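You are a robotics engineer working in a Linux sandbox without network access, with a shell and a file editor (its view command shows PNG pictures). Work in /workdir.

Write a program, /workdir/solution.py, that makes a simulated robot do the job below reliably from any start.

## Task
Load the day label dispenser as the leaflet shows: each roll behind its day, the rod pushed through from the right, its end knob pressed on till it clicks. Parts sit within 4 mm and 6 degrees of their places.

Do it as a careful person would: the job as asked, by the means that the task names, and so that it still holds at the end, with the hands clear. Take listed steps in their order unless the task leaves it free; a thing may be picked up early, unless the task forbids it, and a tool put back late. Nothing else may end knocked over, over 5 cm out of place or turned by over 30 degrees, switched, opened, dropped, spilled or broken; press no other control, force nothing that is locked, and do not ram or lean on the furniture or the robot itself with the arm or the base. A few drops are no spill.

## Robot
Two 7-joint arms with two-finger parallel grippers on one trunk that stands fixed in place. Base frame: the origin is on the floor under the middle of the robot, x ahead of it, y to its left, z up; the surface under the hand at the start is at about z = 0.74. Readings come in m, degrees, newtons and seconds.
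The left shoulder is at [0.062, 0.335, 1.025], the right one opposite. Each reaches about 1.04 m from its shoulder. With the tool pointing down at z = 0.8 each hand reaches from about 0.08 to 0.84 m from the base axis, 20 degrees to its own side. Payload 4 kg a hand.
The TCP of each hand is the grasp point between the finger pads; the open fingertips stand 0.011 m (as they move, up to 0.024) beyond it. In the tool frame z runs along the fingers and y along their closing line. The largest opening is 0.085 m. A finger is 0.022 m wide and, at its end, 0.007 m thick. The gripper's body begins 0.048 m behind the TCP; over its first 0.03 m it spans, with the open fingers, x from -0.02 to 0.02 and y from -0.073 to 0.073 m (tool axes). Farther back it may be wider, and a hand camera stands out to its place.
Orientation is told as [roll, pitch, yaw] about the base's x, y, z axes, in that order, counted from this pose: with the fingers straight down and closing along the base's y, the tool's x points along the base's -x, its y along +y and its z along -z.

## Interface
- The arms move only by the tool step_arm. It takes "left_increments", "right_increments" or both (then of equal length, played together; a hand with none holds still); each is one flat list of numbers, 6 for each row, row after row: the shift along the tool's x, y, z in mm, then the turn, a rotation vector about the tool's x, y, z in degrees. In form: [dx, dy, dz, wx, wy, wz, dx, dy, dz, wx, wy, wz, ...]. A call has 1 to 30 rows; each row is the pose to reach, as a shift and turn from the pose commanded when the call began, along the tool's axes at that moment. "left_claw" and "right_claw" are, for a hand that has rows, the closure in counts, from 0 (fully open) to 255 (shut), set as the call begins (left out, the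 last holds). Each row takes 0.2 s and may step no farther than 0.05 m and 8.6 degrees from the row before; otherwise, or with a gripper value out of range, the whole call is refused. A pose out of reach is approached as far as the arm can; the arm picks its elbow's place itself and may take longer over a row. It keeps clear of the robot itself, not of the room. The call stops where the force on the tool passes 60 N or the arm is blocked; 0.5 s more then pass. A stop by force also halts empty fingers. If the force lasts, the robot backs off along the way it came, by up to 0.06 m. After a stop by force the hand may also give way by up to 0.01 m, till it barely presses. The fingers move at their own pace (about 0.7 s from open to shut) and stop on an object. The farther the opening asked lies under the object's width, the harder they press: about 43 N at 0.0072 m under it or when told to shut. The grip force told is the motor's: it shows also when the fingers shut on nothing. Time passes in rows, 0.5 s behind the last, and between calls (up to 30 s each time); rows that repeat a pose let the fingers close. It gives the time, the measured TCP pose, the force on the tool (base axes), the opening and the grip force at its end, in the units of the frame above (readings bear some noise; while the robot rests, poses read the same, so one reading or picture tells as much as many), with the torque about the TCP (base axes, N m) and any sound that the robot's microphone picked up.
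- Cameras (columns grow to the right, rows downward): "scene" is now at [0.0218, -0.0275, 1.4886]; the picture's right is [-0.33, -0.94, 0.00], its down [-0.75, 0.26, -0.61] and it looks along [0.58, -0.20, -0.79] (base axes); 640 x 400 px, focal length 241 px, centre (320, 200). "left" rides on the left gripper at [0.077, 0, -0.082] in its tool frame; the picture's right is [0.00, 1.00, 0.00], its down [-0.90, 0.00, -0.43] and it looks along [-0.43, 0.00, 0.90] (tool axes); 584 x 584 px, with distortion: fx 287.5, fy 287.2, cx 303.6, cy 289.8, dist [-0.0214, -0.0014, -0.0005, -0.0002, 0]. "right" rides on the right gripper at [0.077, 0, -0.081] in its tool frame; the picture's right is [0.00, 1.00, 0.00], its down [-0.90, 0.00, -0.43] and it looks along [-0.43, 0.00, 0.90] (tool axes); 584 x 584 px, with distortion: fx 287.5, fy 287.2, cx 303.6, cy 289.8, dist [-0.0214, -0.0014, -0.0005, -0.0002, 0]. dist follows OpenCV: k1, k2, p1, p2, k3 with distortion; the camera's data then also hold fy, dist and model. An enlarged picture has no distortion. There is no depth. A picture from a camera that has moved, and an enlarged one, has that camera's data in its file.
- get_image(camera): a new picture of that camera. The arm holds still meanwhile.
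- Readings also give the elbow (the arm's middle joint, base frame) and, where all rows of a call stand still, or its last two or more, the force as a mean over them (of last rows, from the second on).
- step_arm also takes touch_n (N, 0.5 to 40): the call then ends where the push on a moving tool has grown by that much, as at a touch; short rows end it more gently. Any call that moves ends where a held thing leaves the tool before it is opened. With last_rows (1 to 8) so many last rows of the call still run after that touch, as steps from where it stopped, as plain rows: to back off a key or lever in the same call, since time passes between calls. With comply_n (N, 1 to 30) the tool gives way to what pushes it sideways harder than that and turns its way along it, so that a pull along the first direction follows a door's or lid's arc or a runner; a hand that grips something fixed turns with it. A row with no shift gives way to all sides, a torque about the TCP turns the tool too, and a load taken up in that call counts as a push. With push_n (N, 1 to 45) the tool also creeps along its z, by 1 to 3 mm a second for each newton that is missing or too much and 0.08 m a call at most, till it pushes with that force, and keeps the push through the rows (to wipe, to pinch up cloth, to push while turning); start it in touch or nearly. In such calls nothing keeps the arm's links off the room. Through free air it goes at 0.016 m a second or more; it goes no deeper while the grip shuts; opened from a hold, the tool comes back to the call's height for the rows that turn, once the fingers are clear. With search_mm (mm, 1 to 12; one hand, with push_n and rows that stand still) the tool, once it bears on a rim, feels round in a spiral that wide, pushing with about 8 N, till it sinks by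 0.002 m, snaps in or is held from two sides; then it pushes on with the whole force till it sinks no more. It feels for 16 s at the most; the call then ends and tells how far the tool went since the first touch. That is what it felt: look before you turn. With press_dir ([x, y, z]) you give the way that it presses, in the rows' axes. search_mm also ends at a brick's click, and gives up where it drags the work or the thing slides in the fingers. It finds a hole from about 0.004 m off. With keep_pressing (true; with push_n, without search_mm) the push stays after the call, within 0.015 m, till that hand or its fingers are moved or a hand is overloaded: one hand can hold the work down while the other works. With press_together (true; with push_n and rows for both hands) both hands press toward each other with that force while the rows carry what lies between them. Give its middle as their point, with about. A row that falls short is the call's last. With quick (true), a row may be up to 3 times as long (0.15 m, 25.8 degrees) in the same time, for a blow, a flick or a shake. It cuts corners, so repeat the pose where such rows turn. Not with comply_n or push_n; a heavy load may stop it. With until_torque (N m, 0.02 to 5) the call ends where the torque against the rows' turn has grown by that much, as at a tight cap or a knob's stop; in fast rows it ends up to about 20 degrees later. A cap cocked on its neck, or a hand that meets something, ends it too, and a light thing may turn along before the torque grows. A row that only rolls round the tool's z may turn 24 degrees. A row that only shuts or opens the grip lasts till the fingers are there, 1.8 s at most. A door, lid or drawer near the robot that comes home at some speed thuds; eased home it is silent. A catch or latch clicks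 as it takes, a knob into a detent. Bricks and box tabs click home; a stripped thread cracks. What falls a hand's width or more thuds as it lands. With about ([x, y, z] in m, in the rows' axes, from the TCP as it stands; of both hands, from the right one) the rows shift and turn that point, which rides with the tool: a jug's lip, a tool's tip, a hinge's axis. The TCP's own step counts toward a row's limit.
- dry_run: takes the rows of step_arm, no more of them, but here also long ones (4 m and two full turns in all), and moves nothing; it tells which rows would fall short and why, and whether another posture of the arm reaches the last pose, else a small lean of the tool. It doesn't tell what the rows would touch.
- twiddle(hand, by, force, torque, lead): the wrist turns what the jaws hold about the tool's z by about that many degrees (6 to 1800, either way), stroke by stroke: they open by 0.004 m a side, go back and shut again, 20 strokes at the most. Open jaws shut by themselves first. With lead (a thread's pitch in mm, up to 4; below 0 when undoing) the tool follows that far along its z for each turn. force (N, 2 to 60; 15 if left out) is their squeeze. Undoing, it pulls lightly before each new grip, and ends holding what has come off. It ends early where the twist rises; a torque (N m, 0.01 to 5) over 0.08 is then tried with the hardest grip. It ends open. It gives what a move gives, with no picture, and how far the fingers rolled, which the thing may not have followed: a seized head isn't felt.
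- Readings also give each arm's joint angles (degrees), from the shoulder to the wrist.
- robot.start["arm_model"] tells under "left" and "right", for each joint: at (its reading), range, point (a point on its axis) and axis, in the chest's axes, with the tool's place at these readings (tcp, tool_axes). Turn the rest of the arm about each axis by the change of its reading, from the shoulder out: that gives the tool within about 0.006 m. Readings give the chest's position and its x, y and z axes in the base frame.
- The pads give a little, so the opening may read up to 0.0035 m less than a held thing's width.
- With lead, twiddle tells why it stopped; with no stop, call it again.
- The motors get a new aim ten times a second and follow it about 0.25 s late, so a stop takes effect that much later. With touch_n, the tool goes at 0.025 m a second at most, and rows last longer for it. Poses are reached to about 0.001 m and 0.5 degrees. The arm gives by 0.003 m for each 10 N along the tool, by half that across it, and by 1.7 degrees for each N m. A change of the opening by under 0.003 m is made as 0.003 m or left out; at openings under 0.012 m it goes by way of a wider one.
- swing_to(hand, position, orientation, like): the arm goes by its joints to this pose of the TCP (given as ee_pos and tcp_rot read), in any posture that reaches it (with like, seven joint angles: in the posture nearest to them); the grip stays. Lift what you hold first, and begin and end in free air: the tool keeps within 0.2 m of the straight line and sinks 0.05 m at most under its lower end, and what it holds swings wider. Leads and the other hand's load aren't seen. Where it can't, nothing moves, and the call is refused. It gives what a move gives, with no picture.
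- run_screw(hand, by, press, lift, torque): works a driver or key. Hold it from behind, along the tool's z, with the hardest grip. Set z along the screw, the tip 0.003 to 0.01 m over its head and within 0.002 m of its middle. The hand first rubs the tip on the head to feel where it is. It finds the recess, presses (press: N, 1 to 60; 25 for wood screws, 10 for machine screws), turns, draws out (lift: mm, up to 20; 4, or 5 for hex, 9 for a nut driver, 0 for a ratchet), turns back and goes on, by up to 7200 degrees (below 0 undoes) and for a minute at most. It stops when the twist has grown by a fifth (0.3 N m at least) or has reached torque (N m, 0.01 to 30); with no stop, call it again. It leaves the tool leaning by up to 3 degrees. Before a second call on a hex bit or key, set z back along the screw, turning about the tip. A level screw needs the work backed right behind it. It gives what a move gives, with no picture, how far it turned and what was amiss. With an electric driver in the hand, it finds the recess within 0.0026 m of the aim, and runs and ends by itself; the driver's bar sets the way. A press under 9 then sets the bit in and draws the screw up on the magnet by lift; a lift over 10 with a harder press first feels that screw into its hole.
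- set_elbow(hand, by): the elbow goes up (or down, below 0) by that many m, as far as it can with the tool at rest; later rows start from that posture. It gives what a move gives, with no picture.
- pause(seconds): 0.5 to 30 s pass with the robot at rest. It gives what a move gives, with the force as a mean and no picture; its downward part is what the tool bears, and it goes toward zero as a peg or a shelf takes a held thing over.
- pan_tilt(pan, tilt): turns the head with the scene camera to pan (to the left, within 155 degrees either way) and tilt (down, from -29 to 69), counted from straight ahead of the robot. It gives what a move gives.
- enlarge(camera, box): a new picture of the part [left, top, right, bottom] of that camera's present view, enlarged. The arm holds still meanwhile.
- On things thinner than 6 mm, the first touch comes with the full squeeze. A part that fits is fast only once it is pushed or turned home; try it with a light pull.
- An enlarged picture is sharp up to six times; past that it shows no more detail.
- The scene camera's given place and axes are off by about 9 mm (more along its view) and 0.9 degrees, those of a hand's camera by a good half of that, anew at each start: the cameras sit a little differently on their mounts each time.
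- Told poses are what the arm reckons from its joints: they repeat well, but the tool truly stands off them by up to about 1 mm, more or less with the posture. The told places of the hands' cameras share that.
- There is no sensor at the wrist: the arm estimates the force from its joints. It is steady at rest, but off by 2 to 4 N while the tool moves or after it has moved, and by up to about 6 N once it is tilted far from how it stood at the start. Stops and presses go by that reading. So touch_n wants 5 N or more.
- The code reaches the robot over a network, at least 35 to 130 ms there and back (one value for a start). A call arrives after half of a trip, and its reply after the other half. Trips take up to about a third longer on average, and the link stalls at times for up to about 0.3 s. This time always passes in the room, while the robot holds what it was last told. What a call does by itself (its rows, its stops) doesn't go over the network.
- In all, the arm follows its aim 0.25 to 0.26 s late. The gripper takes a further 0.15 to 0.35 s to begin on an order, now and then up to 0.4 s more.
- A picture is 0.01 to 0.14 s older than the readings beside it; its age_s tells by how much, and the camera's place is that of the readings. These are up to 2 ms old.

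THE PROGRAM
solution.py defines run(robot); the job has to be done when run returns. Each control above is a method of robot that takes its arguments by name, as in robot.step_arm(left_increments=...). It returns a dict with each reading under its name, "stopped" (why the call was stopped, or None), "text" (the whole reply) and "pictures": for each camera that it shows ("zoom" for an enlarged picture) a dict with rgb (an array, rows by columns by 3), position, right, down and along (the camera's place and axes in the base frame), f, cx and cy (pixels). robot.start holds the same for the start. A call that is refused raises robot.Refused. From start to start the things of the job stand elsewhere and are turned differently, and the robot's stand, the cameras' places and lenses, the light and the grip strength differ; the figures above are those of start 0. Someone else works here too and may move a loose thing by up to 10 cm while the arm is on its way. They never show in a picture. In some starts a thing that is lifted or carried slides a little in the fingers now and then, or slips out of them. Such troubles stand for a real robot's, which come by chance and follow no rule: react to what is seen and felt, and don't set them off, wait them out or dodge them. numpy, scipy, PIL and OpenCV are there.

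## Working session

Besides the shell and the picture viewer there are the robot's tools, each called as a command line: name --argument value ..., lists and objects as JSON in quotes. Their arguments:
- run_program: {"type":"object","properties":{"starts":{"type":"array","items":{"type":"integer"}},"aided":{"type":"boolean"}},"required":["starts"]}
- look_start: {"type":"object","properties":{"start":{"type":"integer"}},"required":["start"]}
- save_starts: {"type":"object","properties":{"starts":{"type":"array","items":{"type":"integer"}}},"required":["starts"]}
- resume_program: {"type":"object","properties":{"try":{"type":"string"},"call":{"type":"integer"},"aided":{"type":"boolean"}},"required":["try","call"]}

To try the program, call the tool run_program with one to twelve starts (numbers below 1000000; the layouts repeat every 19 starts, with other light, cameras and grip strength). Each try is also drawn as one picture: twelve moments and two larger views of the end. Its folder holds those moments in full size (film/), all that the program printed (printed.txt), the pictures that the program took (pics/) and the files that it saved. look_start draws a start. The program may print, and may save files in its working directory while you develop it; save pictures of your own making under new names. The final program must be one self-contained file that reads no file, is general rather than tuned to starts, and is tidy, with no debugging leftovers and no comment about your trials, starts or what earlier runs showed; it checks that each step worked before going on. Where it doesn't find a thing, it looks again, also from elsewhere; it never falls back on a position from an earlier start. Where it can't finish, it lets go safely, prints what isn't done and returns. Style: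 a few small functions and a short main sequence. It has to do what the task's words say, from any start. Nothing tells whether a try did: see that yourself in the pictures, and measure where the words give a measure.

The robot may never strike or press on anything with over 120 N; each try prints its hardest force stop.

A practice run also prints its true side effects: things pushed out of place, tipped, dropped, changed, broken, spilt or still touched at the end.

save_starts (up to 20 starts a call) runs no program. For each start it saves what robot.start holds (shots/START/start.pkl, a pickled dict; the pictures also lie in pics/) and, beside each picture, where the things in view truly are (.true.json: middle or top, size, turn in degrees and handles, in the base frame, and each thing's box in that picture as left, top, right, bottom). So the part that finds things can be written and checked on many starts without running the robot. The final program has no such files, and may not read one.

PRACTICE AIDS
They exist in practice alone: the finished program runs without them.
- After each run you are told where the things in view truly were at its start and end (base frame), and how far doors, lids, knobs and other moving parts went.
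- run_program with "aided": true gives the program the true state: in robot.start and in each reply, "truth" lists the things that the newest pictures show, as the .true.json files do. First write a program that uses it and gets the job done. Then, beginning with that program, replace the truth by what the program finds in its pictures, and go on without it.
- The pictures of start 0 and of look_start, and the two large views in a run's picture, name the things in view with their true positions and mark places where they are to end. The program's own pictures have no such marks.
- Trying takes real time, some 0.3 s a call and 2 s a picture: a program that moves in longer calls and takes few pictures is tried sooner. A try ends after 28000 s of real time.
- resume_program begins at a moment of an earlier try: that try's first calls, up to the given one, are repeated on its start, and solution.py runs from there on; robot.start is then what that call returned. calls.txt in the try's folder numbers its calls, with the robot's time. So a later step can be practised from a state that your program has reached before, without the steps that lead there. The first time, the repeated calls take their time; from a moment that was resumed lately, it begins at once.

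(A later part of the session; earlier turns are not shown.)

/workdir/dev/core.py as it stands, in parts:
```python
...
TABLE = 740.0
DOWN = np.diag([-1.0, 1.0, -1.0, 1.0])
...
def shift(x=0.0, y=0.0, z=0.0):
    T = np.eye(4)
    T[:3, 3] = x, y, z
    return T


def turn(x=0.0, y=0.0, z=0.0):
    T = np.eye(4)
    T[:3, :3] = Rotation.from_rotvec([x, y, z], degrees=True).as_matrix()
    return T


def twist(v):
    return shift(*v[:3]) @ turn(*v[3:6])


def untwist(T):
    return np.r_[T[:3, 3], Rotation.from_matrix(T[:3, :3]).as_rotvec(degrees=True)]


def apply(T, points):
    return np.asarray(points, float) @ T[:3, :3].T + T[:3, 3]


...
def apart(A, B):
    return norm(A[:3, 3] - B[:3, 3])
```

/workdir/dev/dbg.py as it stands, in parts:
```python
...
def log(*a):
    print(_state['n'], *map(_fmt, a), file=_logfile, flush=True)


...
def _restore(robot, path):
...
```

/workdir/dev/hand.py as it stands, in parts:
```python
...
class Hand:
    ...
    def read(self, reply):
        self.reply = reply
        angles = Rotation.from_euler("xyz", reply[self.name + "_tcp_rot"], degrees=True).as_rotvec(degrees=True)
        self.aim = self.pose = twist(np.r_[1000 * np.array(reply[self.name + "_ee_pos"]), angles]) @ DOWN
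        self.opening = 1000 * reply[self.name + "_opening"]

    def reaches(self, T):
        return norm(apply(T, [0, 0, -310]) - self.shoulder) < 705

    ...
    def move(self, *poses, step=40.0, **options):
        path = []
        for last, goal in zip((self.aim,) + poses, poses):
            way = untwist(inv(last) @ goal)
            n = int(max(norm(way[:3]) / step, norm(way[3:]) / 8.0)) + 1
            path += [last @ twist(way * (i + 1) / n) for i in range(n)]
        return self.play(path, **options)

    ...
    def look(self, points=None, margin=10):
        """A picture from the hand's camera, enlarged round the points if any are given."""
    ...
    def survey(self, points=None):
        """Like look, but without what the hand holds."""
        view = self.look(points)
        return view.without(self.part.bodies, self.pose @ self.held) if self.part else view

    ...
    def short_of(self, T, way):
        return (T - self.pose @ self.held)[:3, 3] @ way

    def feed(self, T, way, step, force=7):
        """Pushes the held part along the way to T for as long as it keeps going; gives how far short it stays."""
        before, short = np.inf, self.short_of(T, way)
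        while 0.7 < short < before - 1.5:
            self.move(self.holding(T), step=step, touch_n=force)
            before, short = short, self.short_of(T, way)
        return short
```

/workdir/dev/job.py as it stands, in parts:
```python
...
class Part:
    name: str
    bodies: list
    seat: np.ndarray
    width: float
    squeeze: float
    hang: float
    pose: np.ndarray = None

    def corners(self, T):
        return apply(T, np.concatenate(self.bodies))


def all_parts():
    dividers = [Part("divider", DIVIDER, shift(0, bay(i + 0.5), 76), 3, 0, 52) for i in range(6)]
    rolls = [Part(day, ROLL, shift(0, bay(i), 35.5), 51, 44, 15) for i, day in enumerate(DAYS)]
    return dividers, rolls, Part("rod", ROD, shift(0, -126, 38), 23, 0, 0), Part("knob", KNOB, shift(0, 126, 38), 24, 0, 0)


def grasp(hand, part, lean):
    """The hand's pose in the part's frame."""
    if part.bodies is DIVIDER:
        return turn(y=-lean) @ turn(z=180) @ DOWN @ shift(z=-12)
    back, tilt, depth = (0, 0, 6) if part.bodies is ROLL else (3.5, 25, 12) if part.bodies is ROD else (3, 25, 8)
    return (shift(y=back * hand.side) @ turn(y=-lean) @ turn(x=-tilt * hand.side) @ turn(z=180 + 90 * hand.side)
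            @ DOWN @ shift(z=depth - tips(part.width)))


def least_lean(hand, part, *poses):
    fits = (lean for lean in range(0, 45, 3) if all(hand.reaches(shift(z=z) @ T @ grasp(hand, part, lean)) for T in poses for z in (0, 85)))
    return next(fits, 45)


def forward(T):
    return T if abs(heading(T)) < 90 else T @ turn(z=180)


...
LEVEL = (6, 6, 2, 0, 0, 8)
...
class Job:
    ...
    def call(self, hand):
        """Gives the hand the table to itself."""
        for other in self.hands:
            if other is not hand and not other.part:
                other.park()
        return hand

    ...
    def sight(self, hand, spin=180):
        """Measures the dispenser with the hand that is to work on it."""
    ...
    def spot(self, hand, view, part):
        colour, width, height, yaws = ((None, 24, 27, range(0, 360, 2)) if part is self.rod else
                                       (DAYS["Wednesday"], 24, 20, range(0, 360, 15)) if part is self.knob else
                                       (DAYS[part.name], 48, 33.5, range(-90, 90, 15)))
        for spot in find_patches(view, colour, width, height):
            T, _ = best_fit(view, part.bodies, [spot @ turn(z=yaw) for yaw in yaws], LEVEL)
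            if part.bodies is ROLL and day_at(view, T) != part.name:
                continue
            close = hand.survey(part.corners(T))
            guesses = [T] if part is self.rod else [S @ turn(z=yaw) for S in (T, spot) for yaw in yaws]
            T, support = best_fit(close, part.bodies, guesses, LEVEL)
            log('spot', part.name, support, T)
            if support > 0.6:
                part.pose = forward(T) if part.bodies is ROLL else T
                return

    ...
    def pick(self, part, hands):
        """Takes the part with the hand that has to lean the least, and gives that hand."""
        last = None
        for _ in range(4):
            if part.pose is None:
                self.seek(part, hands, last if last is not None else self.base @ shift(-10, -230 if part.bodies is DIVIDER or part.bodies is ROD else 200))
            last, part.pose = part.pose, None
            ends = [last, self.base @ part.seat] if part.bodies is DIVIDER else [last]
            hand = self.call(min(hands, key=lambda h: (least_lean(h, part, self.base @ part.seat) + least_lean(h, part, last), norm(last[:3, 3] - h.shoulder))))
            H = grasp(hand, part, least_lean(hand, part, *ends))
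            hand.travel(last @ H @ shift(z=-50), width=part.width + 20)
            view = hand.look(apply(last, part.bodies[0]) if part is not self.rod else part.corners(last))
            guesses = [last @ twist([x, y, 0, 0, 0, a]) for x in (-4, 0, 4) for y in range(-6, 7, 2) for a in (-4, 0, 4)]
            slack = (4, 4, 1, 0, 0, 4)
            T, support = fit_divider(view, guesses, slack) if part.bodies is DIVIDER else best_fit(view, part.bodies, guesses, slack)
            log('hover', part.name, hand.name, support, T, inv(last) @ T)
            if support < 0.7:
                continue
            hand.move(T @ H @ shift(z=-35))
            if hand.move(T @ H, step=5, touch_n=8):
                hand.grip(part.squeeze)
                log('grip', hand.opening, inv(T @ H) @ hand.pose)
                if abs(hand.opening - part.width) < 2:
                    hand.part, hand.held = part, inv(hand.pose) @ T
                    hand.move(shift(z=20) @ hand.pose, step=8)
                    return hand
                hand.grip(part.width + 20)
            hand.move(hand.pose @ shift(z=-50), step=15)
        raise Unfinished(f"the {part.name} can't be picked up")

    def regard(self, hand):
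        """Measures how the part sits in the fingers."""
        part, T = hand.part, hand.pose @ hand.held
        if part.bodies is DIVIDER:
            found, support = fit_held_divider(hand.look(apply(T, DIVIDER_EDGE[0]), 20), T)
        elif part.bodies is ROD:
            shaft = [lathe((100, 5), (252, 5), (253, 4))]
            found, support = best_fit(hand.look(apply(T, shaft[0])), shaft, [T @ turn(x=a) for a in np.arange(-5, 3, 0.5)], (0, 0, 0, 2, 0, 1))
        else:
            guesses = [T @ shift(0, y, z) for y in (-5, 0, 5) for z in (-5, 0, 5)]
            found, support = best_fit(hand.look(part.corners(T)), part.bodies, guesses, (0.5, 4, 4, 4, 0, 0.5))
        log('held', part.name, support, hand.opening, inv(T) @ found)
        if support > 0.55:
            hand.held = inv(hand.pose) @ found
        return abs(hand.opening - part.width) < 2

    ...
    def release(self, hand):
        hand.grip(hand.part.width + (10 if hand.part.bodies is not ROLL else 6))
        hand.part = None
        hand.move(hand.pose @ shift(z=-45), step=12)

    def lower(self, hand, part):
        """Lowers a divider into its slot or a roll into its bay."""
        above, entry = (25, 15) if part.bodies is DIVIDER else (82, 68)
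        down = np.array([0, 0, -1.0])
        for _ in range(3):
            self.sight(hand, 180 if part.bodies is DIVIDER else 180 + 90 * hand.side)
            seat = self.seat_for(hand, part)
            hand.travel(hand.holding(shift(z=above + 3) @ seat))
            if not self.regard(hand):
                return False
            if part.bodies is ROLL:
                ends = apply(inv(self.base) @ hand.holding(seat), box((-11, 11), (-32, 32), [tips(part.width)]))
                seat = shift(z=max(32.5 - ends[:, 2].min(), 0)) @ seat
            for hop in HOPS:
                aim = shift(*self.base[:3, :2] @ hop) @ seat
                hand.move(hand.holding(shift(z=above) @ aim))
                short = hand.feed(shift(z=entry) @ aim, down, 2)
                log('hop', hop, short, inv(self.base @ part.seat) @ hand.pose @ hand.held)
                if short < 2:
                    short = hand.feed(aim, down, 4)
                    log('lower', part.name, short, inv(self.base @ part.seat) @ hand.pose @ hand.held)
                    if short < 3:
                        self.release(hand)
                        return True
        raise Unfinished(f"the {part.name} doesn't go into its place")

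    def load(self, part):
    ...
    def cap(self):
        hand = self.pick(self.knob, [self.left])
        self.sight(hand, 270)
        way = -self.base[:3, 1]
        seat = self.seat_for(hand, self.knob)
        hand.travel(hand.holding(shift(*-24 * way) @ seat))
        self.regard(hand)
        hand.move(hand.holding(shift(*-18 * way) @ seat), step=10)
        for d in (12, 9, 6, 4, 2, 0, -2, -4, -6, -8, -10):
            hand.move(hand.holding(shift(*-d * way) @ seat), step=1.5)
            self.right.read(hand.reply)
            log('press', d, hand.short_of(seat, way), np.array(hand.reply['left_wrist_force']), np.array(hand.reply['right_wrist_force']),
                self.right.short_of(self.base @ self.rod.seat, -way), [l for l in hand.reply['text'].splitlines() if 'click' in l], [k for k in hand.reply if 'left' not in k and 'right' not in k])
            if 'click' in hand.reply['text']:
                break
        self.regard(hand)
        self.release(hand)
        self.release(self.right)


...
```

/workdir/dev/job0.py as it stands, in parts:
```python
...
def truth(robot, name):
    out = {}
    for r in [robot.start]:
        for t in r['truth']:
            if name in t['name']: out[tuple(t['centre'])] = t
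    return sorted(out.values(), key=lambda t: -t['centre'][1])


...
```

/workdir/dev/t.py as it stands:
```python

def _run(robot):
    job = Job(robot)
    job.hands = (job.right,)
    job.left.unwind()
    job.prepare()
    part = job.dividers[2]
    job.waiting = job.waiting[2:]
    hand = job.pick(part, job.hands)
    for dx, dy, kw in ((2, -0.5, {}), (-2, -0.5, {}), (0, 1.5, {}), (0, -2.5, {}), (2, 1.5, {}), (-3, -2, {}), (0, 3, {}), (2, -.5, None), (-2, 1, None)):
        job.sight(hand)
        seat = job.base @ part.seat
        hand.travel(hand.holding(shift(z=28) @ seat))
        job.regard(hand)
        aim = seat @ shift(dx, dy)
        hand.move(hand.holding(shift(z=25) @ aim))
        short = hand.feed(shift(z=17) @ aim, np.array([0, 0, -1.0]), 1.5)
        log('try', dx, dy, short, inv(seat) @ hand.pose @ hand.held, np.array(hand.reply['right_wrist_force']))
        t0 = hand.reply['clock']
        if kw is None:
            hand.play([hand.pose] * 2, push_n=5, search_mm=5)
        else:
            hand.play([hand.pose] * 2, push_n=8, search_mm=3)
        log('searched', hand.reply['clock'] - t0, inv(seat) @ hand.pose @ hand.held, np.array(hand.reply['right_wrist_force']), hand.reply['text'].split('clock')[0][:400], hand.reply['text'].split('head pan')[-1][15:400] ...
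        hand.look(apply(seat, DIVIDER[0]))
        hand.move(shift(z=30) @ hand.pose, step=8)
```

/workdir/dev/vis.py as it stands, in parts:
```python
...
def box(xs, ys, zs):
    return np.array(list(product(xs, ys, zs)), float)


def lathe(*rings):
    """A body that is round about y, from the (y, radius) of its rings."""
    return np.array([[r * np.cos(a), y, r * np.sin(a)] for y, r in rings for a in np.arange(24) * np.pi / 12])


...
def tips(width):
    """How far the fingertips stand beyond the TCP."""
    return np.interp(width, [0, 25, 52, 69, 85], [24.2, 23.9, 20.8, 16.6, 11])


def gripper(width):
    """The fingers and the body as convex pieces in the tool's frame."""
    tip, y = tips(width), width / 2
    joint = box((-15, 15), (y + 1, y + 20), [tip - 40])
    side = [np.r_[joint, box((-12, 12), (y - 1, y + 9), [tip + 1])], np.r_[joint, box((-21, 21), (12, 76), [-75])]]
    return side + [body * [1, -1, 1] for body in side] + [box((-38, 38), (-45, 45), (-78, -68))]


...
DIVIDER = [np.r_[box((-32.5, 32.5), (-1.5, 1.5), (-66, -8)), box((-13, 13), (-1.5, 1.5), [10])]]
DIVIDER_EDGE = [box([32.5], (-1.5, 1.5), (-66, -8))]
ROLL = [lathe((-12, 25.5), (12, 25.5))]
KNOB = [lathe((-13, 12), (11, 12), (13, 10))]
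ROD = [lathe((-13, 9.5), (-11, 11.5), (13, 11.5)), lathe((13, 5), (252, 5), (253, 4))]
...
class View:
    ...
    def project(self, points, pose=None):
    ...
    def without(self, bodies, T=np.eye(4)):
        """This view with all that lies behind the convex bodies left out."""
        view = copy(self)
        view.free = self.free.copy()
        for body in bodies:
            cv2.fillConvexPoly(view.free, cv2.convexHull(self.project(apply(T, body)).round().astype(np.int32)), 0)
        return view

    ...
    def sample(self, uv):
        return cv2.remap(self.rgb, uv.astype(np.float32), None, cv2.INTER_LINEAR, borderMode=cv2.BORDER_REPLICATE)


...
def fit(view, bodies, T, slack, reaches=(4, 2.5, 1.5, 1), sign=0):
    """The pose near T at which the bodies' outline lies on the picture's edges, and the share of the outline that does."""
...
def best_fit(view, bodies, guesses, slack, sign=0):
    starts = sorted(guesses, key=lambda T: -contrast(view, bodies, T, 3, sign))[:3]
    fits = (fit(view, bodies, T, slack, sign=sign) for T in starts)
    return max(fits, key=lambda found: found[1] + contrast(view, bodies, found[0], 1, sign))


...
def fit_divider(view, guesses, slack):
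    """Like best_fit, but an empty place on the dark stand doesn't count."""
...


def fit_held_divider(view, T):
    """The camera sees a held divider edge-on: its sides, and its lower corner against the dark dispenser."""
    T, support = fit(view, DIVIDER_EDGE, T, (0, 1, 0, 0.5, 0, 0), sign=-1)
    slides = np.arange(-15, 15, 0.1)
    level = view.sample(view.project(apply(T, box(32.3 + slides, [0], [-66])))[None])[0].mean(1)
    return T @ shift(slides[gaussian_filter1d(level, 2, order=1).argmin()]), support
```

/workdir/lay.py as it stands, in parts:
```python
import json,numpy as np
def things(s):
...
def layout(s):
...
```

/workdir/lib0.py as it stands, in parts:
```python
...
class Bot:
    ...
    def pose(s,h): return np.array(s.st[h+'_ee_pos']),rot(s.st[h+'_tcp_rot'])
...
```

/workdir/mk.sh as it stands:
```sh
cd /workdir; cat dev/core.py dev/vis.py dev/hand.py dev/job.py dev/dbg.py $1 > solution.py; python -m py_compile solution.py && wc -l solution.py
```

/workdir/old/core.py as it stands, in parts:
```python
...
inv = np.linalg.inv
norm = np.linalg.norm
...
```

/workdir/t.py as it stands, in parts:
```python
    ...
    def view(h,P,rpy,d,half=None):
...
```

View /tmp/a.png

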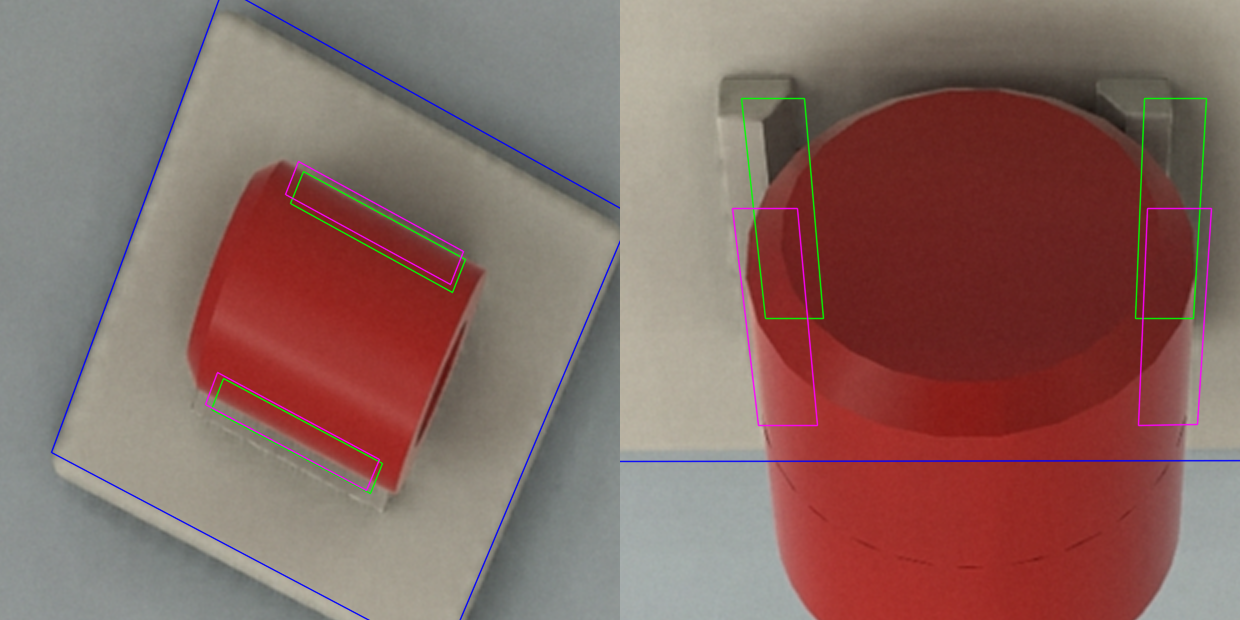

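```bash
cd /workdir && cat > t7.py <<'E'
exec(open('/workdir/dev/core.py').read()+open('/workdir/dev/vis.py').read()+open('/workdir/dev/hand.py').read()+open('/workdir/dev/job.py').read())
import lay
class H(Hand):
    def __init__(s,name): s.name=name; s.side=1 if name=='left' else -1; s.shoulder=np.array([62.0,335.0*s.side,1025.0])
L,R=H('left'),H('right')
dv,rl,rod,knob=all_parts()
for s in range(19):
    try: l=lay.layout(s)
    except Exception as e: print(s,e); continue
    D=shift(*l['d'][:2]*1000,TABLE)@turn(z=l['dyaw'])@shift(10.5)
    K=shift(*l['knob']*1000)@turn(z=l['kyaw']); Rd=shift(*l['rod']*1000)@turn(z=l['rodyaw'])@shift(y=-120)
    print(s,'D',untwist(D)[[0,1,5]].round(),'knob',untwist(K)[[0,1,5]].round(),least_lean(L,knob,K),least_lean(L,knob,D@knob.seat),'rod',untwist(Rd)[[0,1,5]].round(),least_lean(R,rod,Rd),least_lean(R,rod,D@rod.seat,D@rod.seat@shift(y=-250)),
      'div',[min(least_lean(h,p,D@p.seat) for h in (R,)) for p in (dv[0],dv[5])],'roll',[(least_lean(L,p,D@p.seat),least_lean(R,p,D@p.seat)) for p in (rl[0],rl[6])])
E
python t7.py
```

```text
0 D [572. -43.  -4.] knob [676. 178. -26.] 0 0 rod [ 736. -306.    8.] 3 0 div [0, 0] roll [(0, 0), (3, 0)]
1 D [660.  92. -11.] knob [728. 311. -26.] 12 0 rod [ 769. -294.   22.] 18 0 div [36, 3] roll [(0, 39), (0, 0)]
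2 D [618.  95.  -3.] knob [754. 254.  -6.] 3 0 rod [ 725. -348.   -2.] 0 0 div [21, 0] roll [(0, 24), (0, 0)]
3 D [620.  26.  -2.] knob [537. 190. -10.] 0 0 rod [ 657. -396.    9.] 0 0 div [9, 0] roll [(0, 9), (0, 0)]
4 D [659. -76.  -5.] knob [617. 224. -27.] 0 0 rod [ 805. -467.   10.] 30 0 div [6, 0] roll [(0, 3), (21, 0)]
5 D [599. 197.   3.] knob [563. 364. -35.] 0 0 rod [ 600. -268.  -18.] 0 0 div [36, 9] roll [(0, 39), (0, 3)]
6 D [554. 114.  -8.] knob [564. 305.   3.] 0 0 rod [ 713. -236.    9.] 0 0 div [18, 0] roll [(0, 18), (0, 0)]
7 D [625. 192. -21.] knob [638. 447. -36.] 3 0 rod [ 761. -182.   -4.] 0 0 div [45, 12] roll [(0, 45), (0, 3)]
8 D [724. -15.   8.] knob [799. 205.  17.] 3 0 rod [ 736. -480.   -7.] 6 15 div [18, 9] roll [(3, 18), (30, 6)]
9 D [546. 174.  -5.] knob [589. 398.  -2.] 0 0 rod [ 656. -167.   -6.] 0 0 div [30, 0] roll [(0, 33), (0, 0)]
10 D [615.  30.   2.] knob [571. 254. -26.] 0 0 rod [ 690. -436.    0.] 0 0 div [9, 0] roll [(0, 9), (0, 0)]
11 D [602. 180. -10.] knob [685. 414.   3.] 0 0 rod [ 715. -245.   10.] 0 0 div [45, 3] roll [(0, 45), (0, 0)]
12 D [740. 104.   5.] knob [851. 270. -26.] 39 0 rod [ 877. -153.   10.] 30 9 div [39, 21] roll [(0, 39), (15, 18)]
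13 D [580.  65.   6.] knob [509. 321.  12.] 0 0 rod [ 641. -341.   13.] 0 0 div [6, 0] roll [(0, 6), (0, 0)]
14 D [693.   1.  -3.] knob [767. 171.  19.] 0 0 rod [ 715. -388.   -4.] 0 0 div [18, 3] roll [(0, 21), (15, 0)]
15 D [640. 130.  -7.] knob [653. 303. -20.] 0 0 rod [ 746. -281.    6.] 3 0 div [39, 3] roll [(0, 39), (0, 0)]
16 D [678. 123.  25.] knob [698. 349. -32.] 9 0 rod [ 662. -317.  -15.] 0 33 div [21, 15] roll [(0, 21), (9, 12)]
17 D [510.  69.   0.] knob [667. 210. -34.] 0 0 rod [ 549. -387.   16.] 0 0 div [0, 0] roll [(0, 0), (0, 0)]
18 D [625. -23.   6.] knob [747. 258. -30.] 15 0 rod [ 736. -403.  -10.] 0 0 div [3, 0] roll [(0, 0), (12, 0)]
```

```bash
cd /workdir && python - <<'E'
import lay
for t in lay.things(0): print(t['name'],t['size'],t['centre'])
E
cat > t8.py <<'E'
exec(open('ld.py').read())
import pickle,glob,re
st=pickle.load(open('runs/016_start0/state324.pkl','rb'))
fs=sorted(glob.glob('runs/016_start0/pics/*_zoom.png'))
print([f.split('/')[-1][:3] for f in fs][-45:])
E
python t8.py; python mont.py /tmp/a.png 4 315 runs/016_start0/pics/{141,142,150,152}_*.png runs/016_start0/pics/{325,333,350,352}_*.png 2>&1 | tail -1
```

```text
label dispenser [0.226, 0.109, 0.056] [0.562, -0.042, 0.768]
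roll divider [0.003, 0.065, 0.076] [0.457, -0.3, 0.786]
roll divider [0.003, 0.065, 0.076] [0.46, -0.342, 0.786]
roll divider [0.003, 0.065, 0.076] [0.463, -0.384, 0.786]
roll divider [0.003, 0.065, 0.076] [0.466, -0.426, 0.786]
roll divider [0.003, 0.065, 0.076] [0.469, -0.468, 0.786]
roll divider [0.003, 0.065, 0.076] [0.472, -0.51, 0.786]
monday label roll [0.051, 0.051, 0.024] [0.412, 0.025, 0.773]
tuesday label roll [0.051, 0.051, 0.024] [0.393, -0.142, 0.773]
wednesday label roll [0.051, 0.051, 0.024] [0.432, 0.192, 0.773]
thursday label roll [0.051, 0.051, 0.024] [0.399, -0.086, 0.773]
friday label roll [0.051, 0.051, 0.024] [0.425, 0.136, 0.773]
saturday label roll [0.051, 0.051, 0.024] [0.406, -0.031, 0.773]
sunday label roll [0.051, 0.051, 0.024] [0.419, 0.08, 0.773]
dispenser rod [0.023, 0.023, 0.266] [0.719, -0.187, 0.767]
end knob [0.024, 0.024, 0.026] [0.676, 0.178, 0.76]
['199', '200', '201', '202', '204', '208', '210', '216', '219', '229', '235', '237', '246', '253', '255', '264', '267', '268', '270', '277', '279', '287', '294', '296', '305', '308', '310', '317', '319', '326', '333', '335', '346', '350', '352', '358', '359', '361', '368', '370', '376', '378', '392', '399', '403']
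FileNotFoundError: [Errno 2] No such file or directory: 'runs/016_start0/pics/142_*.png'
```

```bash
cd /workdir && python mont.py /tmp/a.png 4 315 runs/016_start0/pics/{208,210,219,229}_*.png runs/016_start0/pics/{326,333,335,352}_*.png 2>&1 | tail -1
```

```text
(no output)
```

View /tmp/a.png

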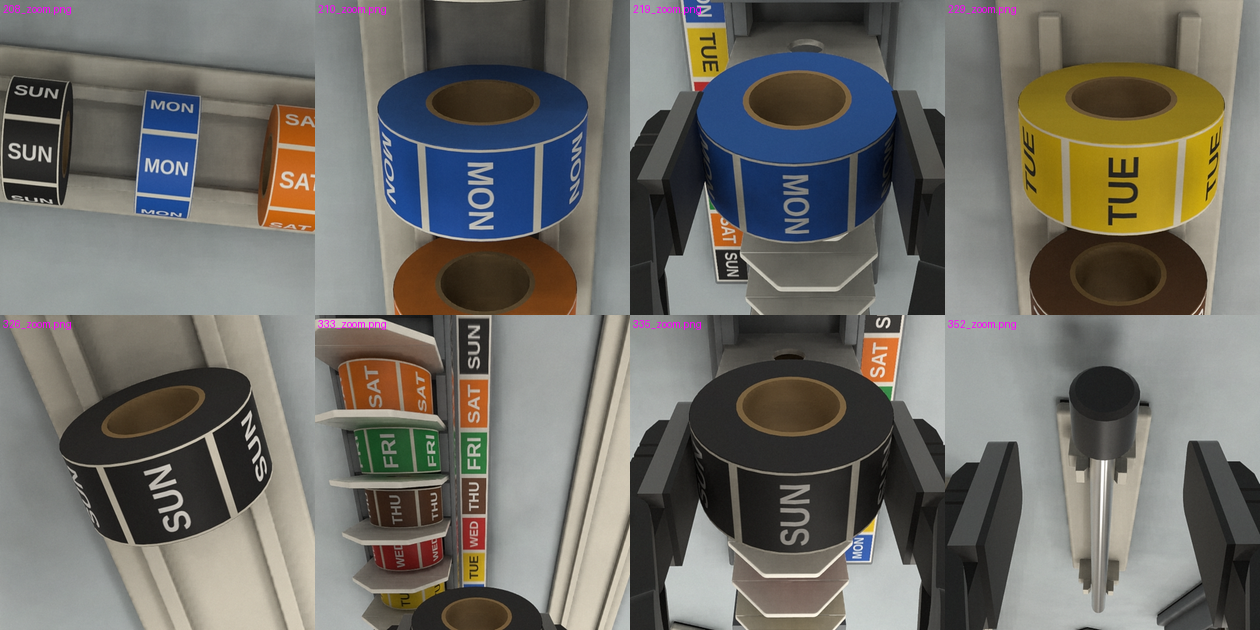

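```bash
cd /workdir && cat > t8.py <<'E'
exec(open('ld.py').read())
import pickle,glob,re,time,lay
st=pickle.load(open('runs/016_start0/state324.pkl','rb'))
l=lay.layout(0); tr={k:shift(*v*1000)@turn(z=-6.3) for k,v in l['rl'].items()}
lens={0:twist([77,0,-82,-20,-20,88.4]),1:twist([77,0,-81,-20,-20,88.4])}
def V(n,h,w=71):
    v=View(load(glob.glob(f'runs/016_start0/pics/{n}_*.png')[0]),st['mounts'][h]); hand=v.told@inv(lens[h])
    return v.without(gripper(w),hand),hand
def shape(view,T,R,core):
    y=12*np.sign(apply(inv(T),view.pose[:3,3])[1])
    return [lathe((-12,R),(12,R))]+([lathe((y,R)),lathe((y,core))] if core else [])
for R,core in ((25.5,0),(25.7,0),(25.7,13.7),(25.5,13.7),(25.7,14),(25.7,13.4)):
    print(R,core)
    for n,h,d in (('210',0,'mon'),('229',1,'tue'),('246',0,'wed'),('270',1,'thu'),('287',0,'fri'),('310',1,'sat'),('326',1,'sun')):
        v,hand=V(n,h); T0=tr[d]
        T,q=fit(v,shape(v,T0,R,core),T0@twist([1,1,0,0,0,3]),(4,4,3,0,0,4))
        print('  ',d,untwist(inv(T0)@T)[[0,1,2,5]],round(q,2),end='')
    print()
    for n,h in (('219',0),('237',1),('255',0),('279',1),('296',0),('319',1),('335',1)):
        v,hand=V(n,h,51); T0=hand@inv(turn(z=180+90*(1-2*h))@DOWN@shift(z=6-tips(51)))
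        T,q=fit(v,shape(v,T0,R,core),T0,(.5,4,4,4,0,.5))
        print('  ',h,untwist(inv(T0)@T)[[0,1,2,3]],round(q,2),end='')
    print()
E
python t8.py
```

```text
25.5 0
   mon [0.9 0.5 0.8 0.1] 0.9   tue [-1.2 -1.3  1.3  0.1] 1.0   wed [ 0.3  0.6  0.7 -0.1] 0.93   thu [-0.8 -1.5  1.9  0.3] 0.94   fri [0.7 1.1 0.9 0.2] 0.97   sat [-1.1 -0.5  0.9 -0.1] 0.95   sun [-1.3 -0.3  0.4  0.1] 1.0
   0 [ 0.5  0.   1.3 -1.1] 1.0   1 [-0.1 -0.2  0.8  0.4] 1.0   0 [ 0.5  0.9  1.3 -0.8] 0.98   1 [-0.   0.1  0.7  1.6] 1.0   0 [ 0.5  0.7  2.2 -1.7] 1.0   1 [-0.1 -0.9  0.6  0.7] 1.0   1 [-0.2 -3.9  4.6  2. ] 1.0
25.7 0
   mon [ 0.9  0.2  0.2 -0. ] 0.98   tue [-1.2 -0.9  0.5  0.1] 1.0   wed [0.2 0.3 0.1 0. ] 0.92   thu [-0.7 -1.1  1.1  0.3] 0.95   fri [0.6 0.7 0.1 0.3] 0.97   sat [-1.1 -0.1  0.3 -0. ] 0.98   sun [-1.2  0.  -0.3  0.1] 1.0
   0 [ 0.5 -0.4  0.7 -1. ] 1.0   1 [-0.1  0.2  0.2  0.2] 1.0   0 [ 0.4  0.6  0.8 -0.9] 0.98   1 [-0.1  0.5  0.2  1.6] 1.0   0 [ 0.5  0.2  1.6 -1.6] 1.0   1 [-0.1 -0.4  0.   0.2] 1.0   1 [-0.2 -3.5  4.   1.9] 1.0
25.7 13.7
   mon [0.8 0.4 1.4 0.2] 1.0   tue [-1.1 -1.   0.7  0.4] 0.91   wed [ 0.3  0.5  1.  -0.5] 0.9   thu [-0.9 -1.1  1.5 -0.1] 0.97   fri [0.6 0.9 1.1 0.5] 0.92   sat [-0.8 -0.3  0.6  0.8] 0.87   sun [-1.  -0.1  0.1  0.7] 0.9
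   0 [ 0.1 -0.8  0.6  0.5] 0.91   1 [-0.1  0.7 -0.1 -0.5] 1.0   0 [0.1 0.1 0.5 0.7] 0.88   1 [-0.1  1.1 -0.1 -0.1] 0.99   0 [ 0.1 -0.5  1.   0.2] 0.92   1 [ 0.1  0.  -0.4 -0.8] 0.86   1 [ 0.2 -2.6  3.2 -0. ] 0.92
25.5 13.7
   mon [0.8 1.  2.7 0.2] 0.99   tue [-1.1 -1.3  1.5  0.4] 0.9   wed [ 0.3  0.9  2.  -0.4] 0.9   thu [-0.9 -1.6  2.6 -0. ] 0.97   fri [0.6 1.3 1.9 0.6] 0.89   sat [-0.8 -0.7  1.5  0.8] 0.86   sun [-1.1 -0.4  0.9  0.8] 0.89
   0 [ 0.4 -0.6  1.   0.6] 1.0   1 [-0.1  0.2  0.4 -0.5] 1.0   0 [0.2 0.5 1.1 0.8] 0.92   1 [-0.1  0.7  0.5 -0.2] 0.99   0 [ 0.4 -0.2  1.7  0.5] 0.94   1 [ 0.1 -0.3  0.1 -0.9] 0.88   1 [-0.  -3.3  4.3  0.2] 0.94
25.7 14
   mon [0.8 0.5 1.6 0.2] 1.0   tue [-1.2 -0.9  0.8 -0. ] 0.98   wed [0.1 0.6 1.5 0.2] 1.0   thu [-0.9 -1.2  1.7 -0. ] 0.99   fri [0.8 1.  1.5 0.2] 1.0   sat [-1.1 -0.5  1.5  0.1] 0.84   sun [-1.3 -0.1  0.6 -0.1] 0.96
   0 [ 0.4 -0.9  0.6  0.5] 1.0   1 [-0.1  0.5  0.1 -0.4] 1.0   0 [0.4 0.2 0.8 0.5] 1.0   1 [-0.1  0.9  0.1 -0. ] 0.99   0 [ 0.5 -0.5  1.2  0.3] 1.0   1 [-0.1 -0.2 -0.  -0.5] 0.99   1 [-0.1 -3.2  4.   0.5] 0.99
25.7 13.4
   mon [ 0.9  0.8  1.7 -0.3] 0.89   tue [-1.  -1.   0.7  0.6] 0.94   wed [ 0.2  0.8  1.7 -0.1] 0.87   thu [-0.6 -1.1  1.1  0.7] 0.91   fri [0.5 1.  1.1 0.8] 0.92   sat [-0.9 -0.3  0.6  0.6] 0.87   sun [-1.  -0.   0.   0.7] 0.92
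   0 [-0.  -0.8  0.5  0.3] 0.95   1 [-0.5  0.6 -0.2 -0.7] 0.98   0 [-0.1  0.4  0.9  0.4] 0.97   1 [-0.2  0.6  0.1  1.4] 0.82   0 [-0.1 -0.7  0.7  0.3] 0.91   1 [ 0.4  0.1 -0.5 -1. ] 0.95   1 [-0.  -2.4  3.1 -0.4] 0.87
```

```bash
cd /workdir && python - <<'E'
s=open('dev/vis.py').read()
s=s.replace("ROLL = [lathe((-12, 25.5), (12, 25.5))]","ROLL = [lathe((-12, 25.8), (12, 25.8))]")
s=s.replace("DIVIDER_EDGE = [box([32.5], (-1.5, 1.5), (-66, -8))]","DIVIDER_EDGE = [np.r_[box([32.5], (-1.5, 1.5), (-66, -8)), box([19], (-1.5, 1.5), [4.5])]]")
old=s[s.index("def fit_held_divider"):]
new='''def fit_held_divider(view, T):
    """The camera sees a held divider edge-on: its sides, and its outermost corner against the dark dispenser."""
    T, support = fit(view, DIVIDER_EDGE, T, (0, 1, 0, 0.5, 0, 0), sign=-1)
    corner = -66 if apply(inv(T), view.pose[:3, 3])[0] > 32.5 else -8
    slides = np.arange(-15, 15, 0.1)
    level = view.sample(view.project(apply(T, box(32.3 + slides, [0], [corner])))[None])[0].mean(1)
    return T @ shift(slides[gaussian_filter1d(level, 2, order=1).argmin()]), support


def roll_from(view, T):
    """A roll with the rims of the face that it turns to the camera."""
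    y = 12 * np.sign(apply(inv(T), view.pose[:3, 3])[1])
    return ROLL + [lathe((y, 25.8)), lathe((y, 14))]
'''
s=s.replace(old,new)
open('dev/vis.py','w').write(s)

s=open('dev/hand.py').read()
s=s.replace("< 705","< 715")
open('dev/hand.py','w').write(s)

s=open('dev/job.py').read()
old=s[s.index("def grasp("):s.index("def forward(")]
new='''def grasp(hand, part, lean):
    """The hand's pose in the part's frame; the more it leans, the less deep it goes, to keep off the part's rest."""
    if part.bodies is DIVIDER:
        return turn(y=-lean) @ turn(z=180) @ DOWN @ shift(z=-12)
    back, tilt, depth, room = (0, 0, 6, 33) if part.bodies is ROLL else (3.5, 25, 12, 23) if part.bodies is ROD else (3, 0, 6, 11)
    depth = np.clip(room - (part.gape / 2 + 7) * np.sin(np.radians(lean)) - 11 * np.sin(np.radians(tilt)), 3, depth)
    return (shift(y=back * hand.side) @ turn(y=-lean) @ turn(x=-tilt * hand.side) @ turn(z=180 + 90 * hand.side)
            @ DOWN @ shift(z=depth - tips(part.width)))


def least_lean(hand, part, *poses):
    fits = (lean for lean in range(0, 45, 3) if all(hand.reaches(T @ grasp(hand, part, lean) @ shift(z=z)) for T in poses for z in (0, -50)))
    return next(fits, 45)


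'''
s=s.replace(old,new)
s=s.replace("""    width: float
    squeeze""","""    width: float
    gape: float
    squeeze""")
s=s.replace('76), 3, 0, 52)','76), 3, 23, 0, 52)').replace('35.5), 51, 44, 15)','35.5), 51, 71, 44, 15)').replace('38), 23, 0, 0)','38), 23, 39, 0, 0)').replace('38), 24, 0, 0)','38), 24, 35, 0, 0)')
s=s.replace("part.width + 20","part.gape")
old=s[s.index("            close = hand.survey(part.corners(T))"):s.index("                part.pose = forward(T)")]
new='''            close = hand.survey(np.r_[part.corners(T), part.corners(spot)])
            offsets = range(-12, 13, 4) if part.bodies is ROLL else [0]
            guesses = [T] + [spot @ shift(x, y) @ turn(z=yaw) for x in offsets for y in offsets for yaw in yaws if part is not self.rod]
            T, support = best_fit(close, part.bodies, guesses, LEVEL)
            log('spot', part.name, support, T)
            if support > 0.72:
'''
s=s.replace(old,new)
s=s.replace("""            T, support = fit_divider(view, guesses, slack) if part.bodies is DIVIDER else best_fit(view, part.bodies, guesses, slack)
""","""            bodies = roll_from(view, last) if part.bodies is ROLL else part.bodies
            T, support = fit_divider(view, guesses, slack) if part.bodies is DIVIDER else best_fit(view, bodies, guesses, slack)
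""")
s=s.replace("""            found, support = best_fit(hand.look(part.corners(T)), part.bodies, guesses, (0.5, 4, 4, 4, 0, 0.5))
""","""            view = hand.look(part.corners(T))
            found, support = best_fit(view, roll_from(view, T) if part.bodies is ROLL else part.bodies, guesses, (0.5, 4, 4, 4, 0, 0.5))
""")
s=s.replace("""            if hand.move(T @ H, step=5, touch_n=8):
""","""            hand.move(T @ H, step=5, touch_n=8)
            if apart(hand.pose, T @ H) < 3:
""")
s=s.replace("if abs(hand.opening - part.width) < 2:\n                    hand.part","if abs(hand.opening - part.width) < 1.2:\n                    hand.part")
old=s[s.index("        for d in (12, 9"):s.index("        self.regard(hand)\n        self.release(hand)")]
new='''        short = hand.feed(seat, way, 1.5)
        log('touch', short, inv(seat) @ hand.pose @ hand.held)
        hand.look(apply(seat, KNOB[0]), 20)
        for d in range(25):
            reply = self.robot.step_arm(**{h.name + "_increments": [*map(float, h.pose[:3, :3].T @ way * h.side * 1.2), 0, 0, 0] for h in self.hands})
            for h in self.hands:
                h.read(reply)
            log('press', d, inv(seat) @ hand.pose @ hand.held, np.array(hand.reply['left_wrist_force']), np.array(hand.reply['right_wrist_force']),
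                self.right.short_of(self.base @ self.rod.seat, -way), [k for k in hand.reply if 'left' not in k and 'right' not in k and 'chest' not in k][3:])
            if 'click' in reply['text'] or norm(reply['left_wrist_force']) > 42:
                break
'''
s=s.replace(old,new)
open('dev/job.py','w').write(s)
open('dev/t.py','w').write('''
def _run(robot):
    job = _restore(robot, '/workdir/runs/016_start0/state324.pkl')
    job.cap()
    job.sight(job.call(job.left))
    job.left.look()
''')
E
sh mk.sh dev/t.py; sed -n 323,326p runs/016_start0/calls.txt
```

```text
830 solution.py
323 494.6 s step_arm
324 500.6 s step_arm
325 503.5 s step_arm
326 503.6 s get_image
```

resume_program --try "016_start0" --call 324 --aided true

```text
start 0: the program ran to its end; ended at 565 s after 59 calls; force stops 0; side effects: none; picture: runs/017_start0/film.png
truly, at the start (base frame, m): label dispenser middle [0.562, -0.042, 0.768], turned -94.0 degrees; roll divider middle [0.457, -0.3, 0.786], turned -86.0 degrees; roll divider middle [0.46, -0.342, 0.786], turned -86.0 degrees; roll divider middle [0.463, -0.384, 0.786], turned -86.0 degrees; roll divider middle [0.466, -0.426, 0.786], turned -86.0 degrees; roll divider middle [0.469, -0.468, 0.786], turned -86.0 degrees; roll divider middle [0.472, -0.51, 0.786], turned -86.0 degrees; monday label roll middle [0.412, 0.025, 0.773], turned -88.0 degrees; tuesday label roll middle [0.393, -0.142, 0.773], turned -88.0 degrees; wednesday label roll middle [0.432, 0.192, 0.773], turned -88.0 degrees; thursday label roll middle [0.399, -0.086, 0.773], turned -88.0 degrees; friday label roll middle [0.425, 0.136, 0.773], turned -88.0 degrees; saturday label roll middle [0.406, -0.031, 0.773],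 turned -88.0 degrees; sunday label roll middle [0.419, 0.08, 0.773], turned -88.0 degrees; dispenser rod middle [0.719, -0.187, 0.767], turned -172.0 degrees; end knob middle [0.676, 0.178, 0.76], turned -26.0 degrees
truly, at the end (base frame, m): label dispenser middle [0.532, -0.069, 0.768], turned -94.0 degrees; roll divider middle [0.547, 0.008, 0.788], turned -94.0 degrees; roll divider middle [0.543, -0.023, 0.788], turned -94.0 degrees; roll divider middle [0.542, -0.053, 0.788], turned -94.0 degrees; roll divider middle [0.54, -0.085, 0.788], turned -94.0 degrees; roll divider middle [0.539, -0.116, 0.788], turned -94.0 degrees; roll divider middle [0.535, -0.146, 0.788], turned -94.0 degrees; monday label roll middle [0.549, 0.022, 0.775], turned 173.0 degrees; tuesday label roll middle [0.547, -0.009, 0.775], turned 173.0 degrees; wednesday label roll middle [0.545, -0.04, 0.776], turned -4.0 degrees; thursday label roll middle [0.542, -0.071, 0.776], turned 176.0 degrees; friday label roll middle [0.537, -0.101, 0.776], turned -4.0 degrees; saturday label roll middle [0.537, -0.129, 0.776], turned -5.0 degrees; sunday label roll middle [0.533, -0.163, 0.776], turned -4.0 degrees; dispenser rod middle [0.54, -0.077, 0.777], turned 176.0 degrees; end knob middle [0.549, 0.057, 0.777], turned 176.0 degrees
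```

```bash
cd /workdir && cat runs/017_start0/log.txt | cut -c1-200; python - <<'E'
import ast
for l in open('/workdir/runs/017_start0/truth.txt'):
    n,r=l.split(' ',1); r=ast.literal_eval(r)
    print(n,[(t[0][-5:],tuple(t[1]),t[2],t[3]) for t in r if t[0] in('end knob','dispenser rod','label dispenser')])
E
```

```text
7 spot knob 0.92 [676.7 179.0 756.3 0.00 0.00 -25.6]
9 hover knob left 1.00 [676.9 177.9 759.5 0.00 0.00 -25.6] [0.67 -0.98 3.2 0.00 0.00 0.01]
12 grip 23.7 [0.22 -0.28 0.36 0.20 -0.00 -0.04]
15 sight left 1.00 [571.8 -41.5 739.9 0.00 0.00 -4.0]
17 held knob 1.00 23.7 [-0.00 0.28 0.17 0.12 -0.00 0.03]
20 touch 1.15 [0.14 1.15 -0.42 0.02 0.20 0.15]
22 press 0 [0.05 1.07 -0.22 0.12 0.20 0.15] [3.6 5.5 -1.10] [0.90 -5.1 -1.9] 1.7 [head pan, tilt truth pictures]
23 press 1 [0.05 1.10 -0.33 0.22 0.20 0.25] [3.4 6.9 0.20] [-0.20 -7.8 -1.5] 1.7 [head pan, tilt truth pictures]
24 press 2 [0.12 1.14 -0.33 0.32 0.30 0.25] [2.5 8.6 -0.20] [-0.50 -9.3 -1.30] 1.5 [head pan, tilt truth pictures]
25 press 3 [0.24 1.5 -0.53 0.32 0.10 0.05] [3.0 9.5 -0.20] [-0.40 -10.0 -1.7] 0.89 [head pan, tilt truth pictures]
26 press 4 [0.18 1.47 -0.54 0.42 0.00 0.15] [3.4 11.5 -0.10] [-1.00 -11.0 -0.90] 0.97 [head pan, tilt truth pictures]
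27 press 5 [0.58 1.13 -0.85 0.52 0.10 0.15] [2.6 12.7 0.50] [-0.80 -12.7 -0.70] 1.20 [head pan, tilt truth pictures]
28 press 6 [0.56 1.49 -0.86 0.72 0.10 0.25] [2.1 14.5 0.90] [-2.1 -14.4 -1.00] 0.78 [head pan, tilt truth pictures]
29 press 7 [1.06 1.6 -0.96 0.72 0.10 0.35] [2.4 15.2 1.10] [-2.1 -16.1 -1.8] 0.79 [head pan, tilt truth pictures]
30 SOUND heard: snap
30 press 8 [1.38 1.24 -0.86 0.72 0.10 0.15] [2.8 16.1 1.7] [-2.2 -16.8 -1.00] 0.16 [head pan, tilt heard truth pictures]
31 press 9 [1.28 1.24 -0.76 0.72 0.10 0.25] [2.5 17.6 1.40] [-2.7 -17.6 -1.8] 0.08 [head pan, tilt truth pictures]
32 press 10 [1.28 1.37 -0.76 0.82 0.10 0.25] [2.7 18.8 1.5] [-2.8 -20.2 -1.7] -0.01 [head pan, tilt truth pictures]
33 press 11 [1.49 1.34 -0.77 1.02 0.10 0.35] [1.7 21.3 2.1] [-3.9 -21.9 -1.00] 0.01 [head pan, tilt truth pictures]
34 press 12 [1.6 1.28 -0.78 1.12 0.10 0.35] [1.8 22.3 2.1] [-4.7 -23.2 -0.70] 0.01 [head pan, tilt truth pictures]
35 press 13 [1.7 1.32 -0.78 1.22 0.10 0.35] [2.0 23.2 2.1] [-4.1 -24.6 -0.80] -0.06 [head pan, tilt truth pictures]
36 press 14 [1.7 1.35 -0.79 1.32 0.10 0.35] [2.3 24.2 2.3] [-5.1 -26.1 -0.50] -0.06 [head pan, tilt truth pictures]
37 press 15 [1.7 1.28 -0.79 1.42 0.11 0.45] [2.7 25.1 2.2] [-6.0 -27.5 0.00] -0.04 [head pan, tilt truth pictures]
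38 press 16 [1.8 1.22 -0.80 1.5 0.21 0.45] [1.6 26.5 2.9] [-6.7 -29.0 0.70] -0.13 [head pan, tilt truth pictures]
39 press 17 [1.8 1.28 -0.81 1.7 0.21 0.55] [2.1 28.2 2.8] [-6.2 -30.4 0.40] -0.21 [head pan, tilt truth pictures]
40 press 18 [1.8 1.21 -0.81 1.8 0.21 0.55] [2.4 29.4 2.9] [-7.4 -32.9 0.90] -0.14 [head pan, tilt truth pictures]
41 press 19 [1.9 1.08 -0.82 2.0 0.31 0.55] [1.5 30.6 3.5] [-7.2 -34.8 1.30] -0.24 [head pan, tilt truth pictures]
42 press 20 [1.9 1.01 -0.82 2.1 0.31 0.55] [1.8 31.7 3.5] [-7.9 -36.3 1.7] -0.23 [head pan, tilt truth pictures]
43 press 21 [1.9 0.44 -1.23 2.2 0.31 0.55] [1.8 32.6 3.2] [-8.6 -37.7 2.1] -0.31 [head pan, tilt truth pictures]
44 press 22 [1.9 0.24 -1.23 2.2 0.31 0.55] [1.6 32.9 3.4] [-9.3 -39.1 2.3] -0.29 [head pan, tilt truth pictures]
45 press 23 [1.9 -0.86 -1.13 2.2 0.31 0.55] [1.6 33.1 3.2] [-8.8 -40.5 2.3] -0.40 [head pan, tilt truth pictures]
46 press 24 [1.9 -1.03 -1.13 2.3 0.31 0.55] [0.20 34.5 3.7] [-9.3 -41.7 2.2] -0.38 [head pan, tilt truth pictures]
47 held knob 1.00 24.0 [-0.20 2.2 0.33 -2.3 -0.00 -0.08]
54 sight left 0.37 [571.9 -38.9 739.3 0.00 0.00 -3.7]
56 seek D 0.93 [541.2 -69.7 738.0 0.31 -0.18 -3.7]
58 sight left 1.00 [541.0 -68.4 739.7 0.00 0.00 -3.3]
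2 [('enser', (0.562, -0.042, 0.768), -94.0, 0), ('r rod', (0.571, -0.049, 0.778), 166.0, 90), (' knob', (0.676, 0.178, 0.76), -26.0, 90)]
4 [('enser', (0.562, -0.042, 0.768), -94.0, 0), ('r rod', (0.571, -0.049, 0.778), 166.0, 90), (' knob', (0.676, 0.178, 0.76), -26.0, 90)]
6 [('enser', (0.562, -0.042, 0.768), -94.0, 0), ('r rod', (0.571, -0.049, 0.778), 165.0, 90), (' knob', (0.676, 0.178, 0.76), -26.0, 90)]
7 [('enser', (0.562, -0.042, 0.768), -94.0, 0), ('r rod', (0.571, -0.049, 0.778), 165.0, 90), (' knob', (0.676, 0.178, 0.76), -26.0, 90)]
9 [('enser', (0.562, -0.042, 0.768), -94.0, 0), ('r rod', (0.571, -0.05, 0.778), 164.0, 90), (' knob', (0.676, 0.178, 0.76), -26.0, 90)]
15 [('enser', (0.562, -0.042, 0.768), -94.0, 0), ('r rod', (0.571, -0.05, 0.778), 164.0, 90), (' knob', (0.516, -0.085, 0.87), -4.0, 90)]
17 [('enser', (0.562, -0.042, 0.768), -94.0, 0), ('r rod', (0.571, -0.049, 0.778), 164.0, 90), (' knob', (0.582, 0.108, 0.778), -4.0, 90)]
21 [('enser', (0.562, -0.042, 0.768), -94.0, 0), ('r rod', (0.571, -0.05, 0.778), 168.0, 90), (' knob', (0.58, 0.085, 0.778), -3.0, 90)]
47 [('enser', (0.562, -0.042, 0.768), -94.0, 0), ('r rod', (0.572, -0.049, 0.778), 172.0, 90), (' knob', (0.582, 0.085, 0.777), -3.0, 90)]
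54 [('enser', (0.532, -0.069, 0.768), -94.0, 0), ('r rod', (0.54, -0.077, 0.777), 176.0, 90), (' knob', (0.549, 0.057, 0.777), 176.0, 90)]
56 [('enser', (0.532, -0.069, 0.768), -94.0, 0), ('r rod', (0.54, -0.077, 0.777), 176.0, 90), (' knob', (0.549, 0.057, 0.777), 176.0, 90)]
58 [('enser', (0.532, -0.069, 0.768), -94.0, 0), ('r rod', (0.54, -0.077, 0.777), 176.0, 90), (' knob', (0.549, 0.057, 0.777), 176.0, 90)]
59 [('enser', (0.532, -0.069, 0.768), -94.0, 0), ('r rod', (0.54, -0.077, 0.777), 176.0, 90), (' knob', (0.549, 0.057, 0.777), 176.0, 90)]
```

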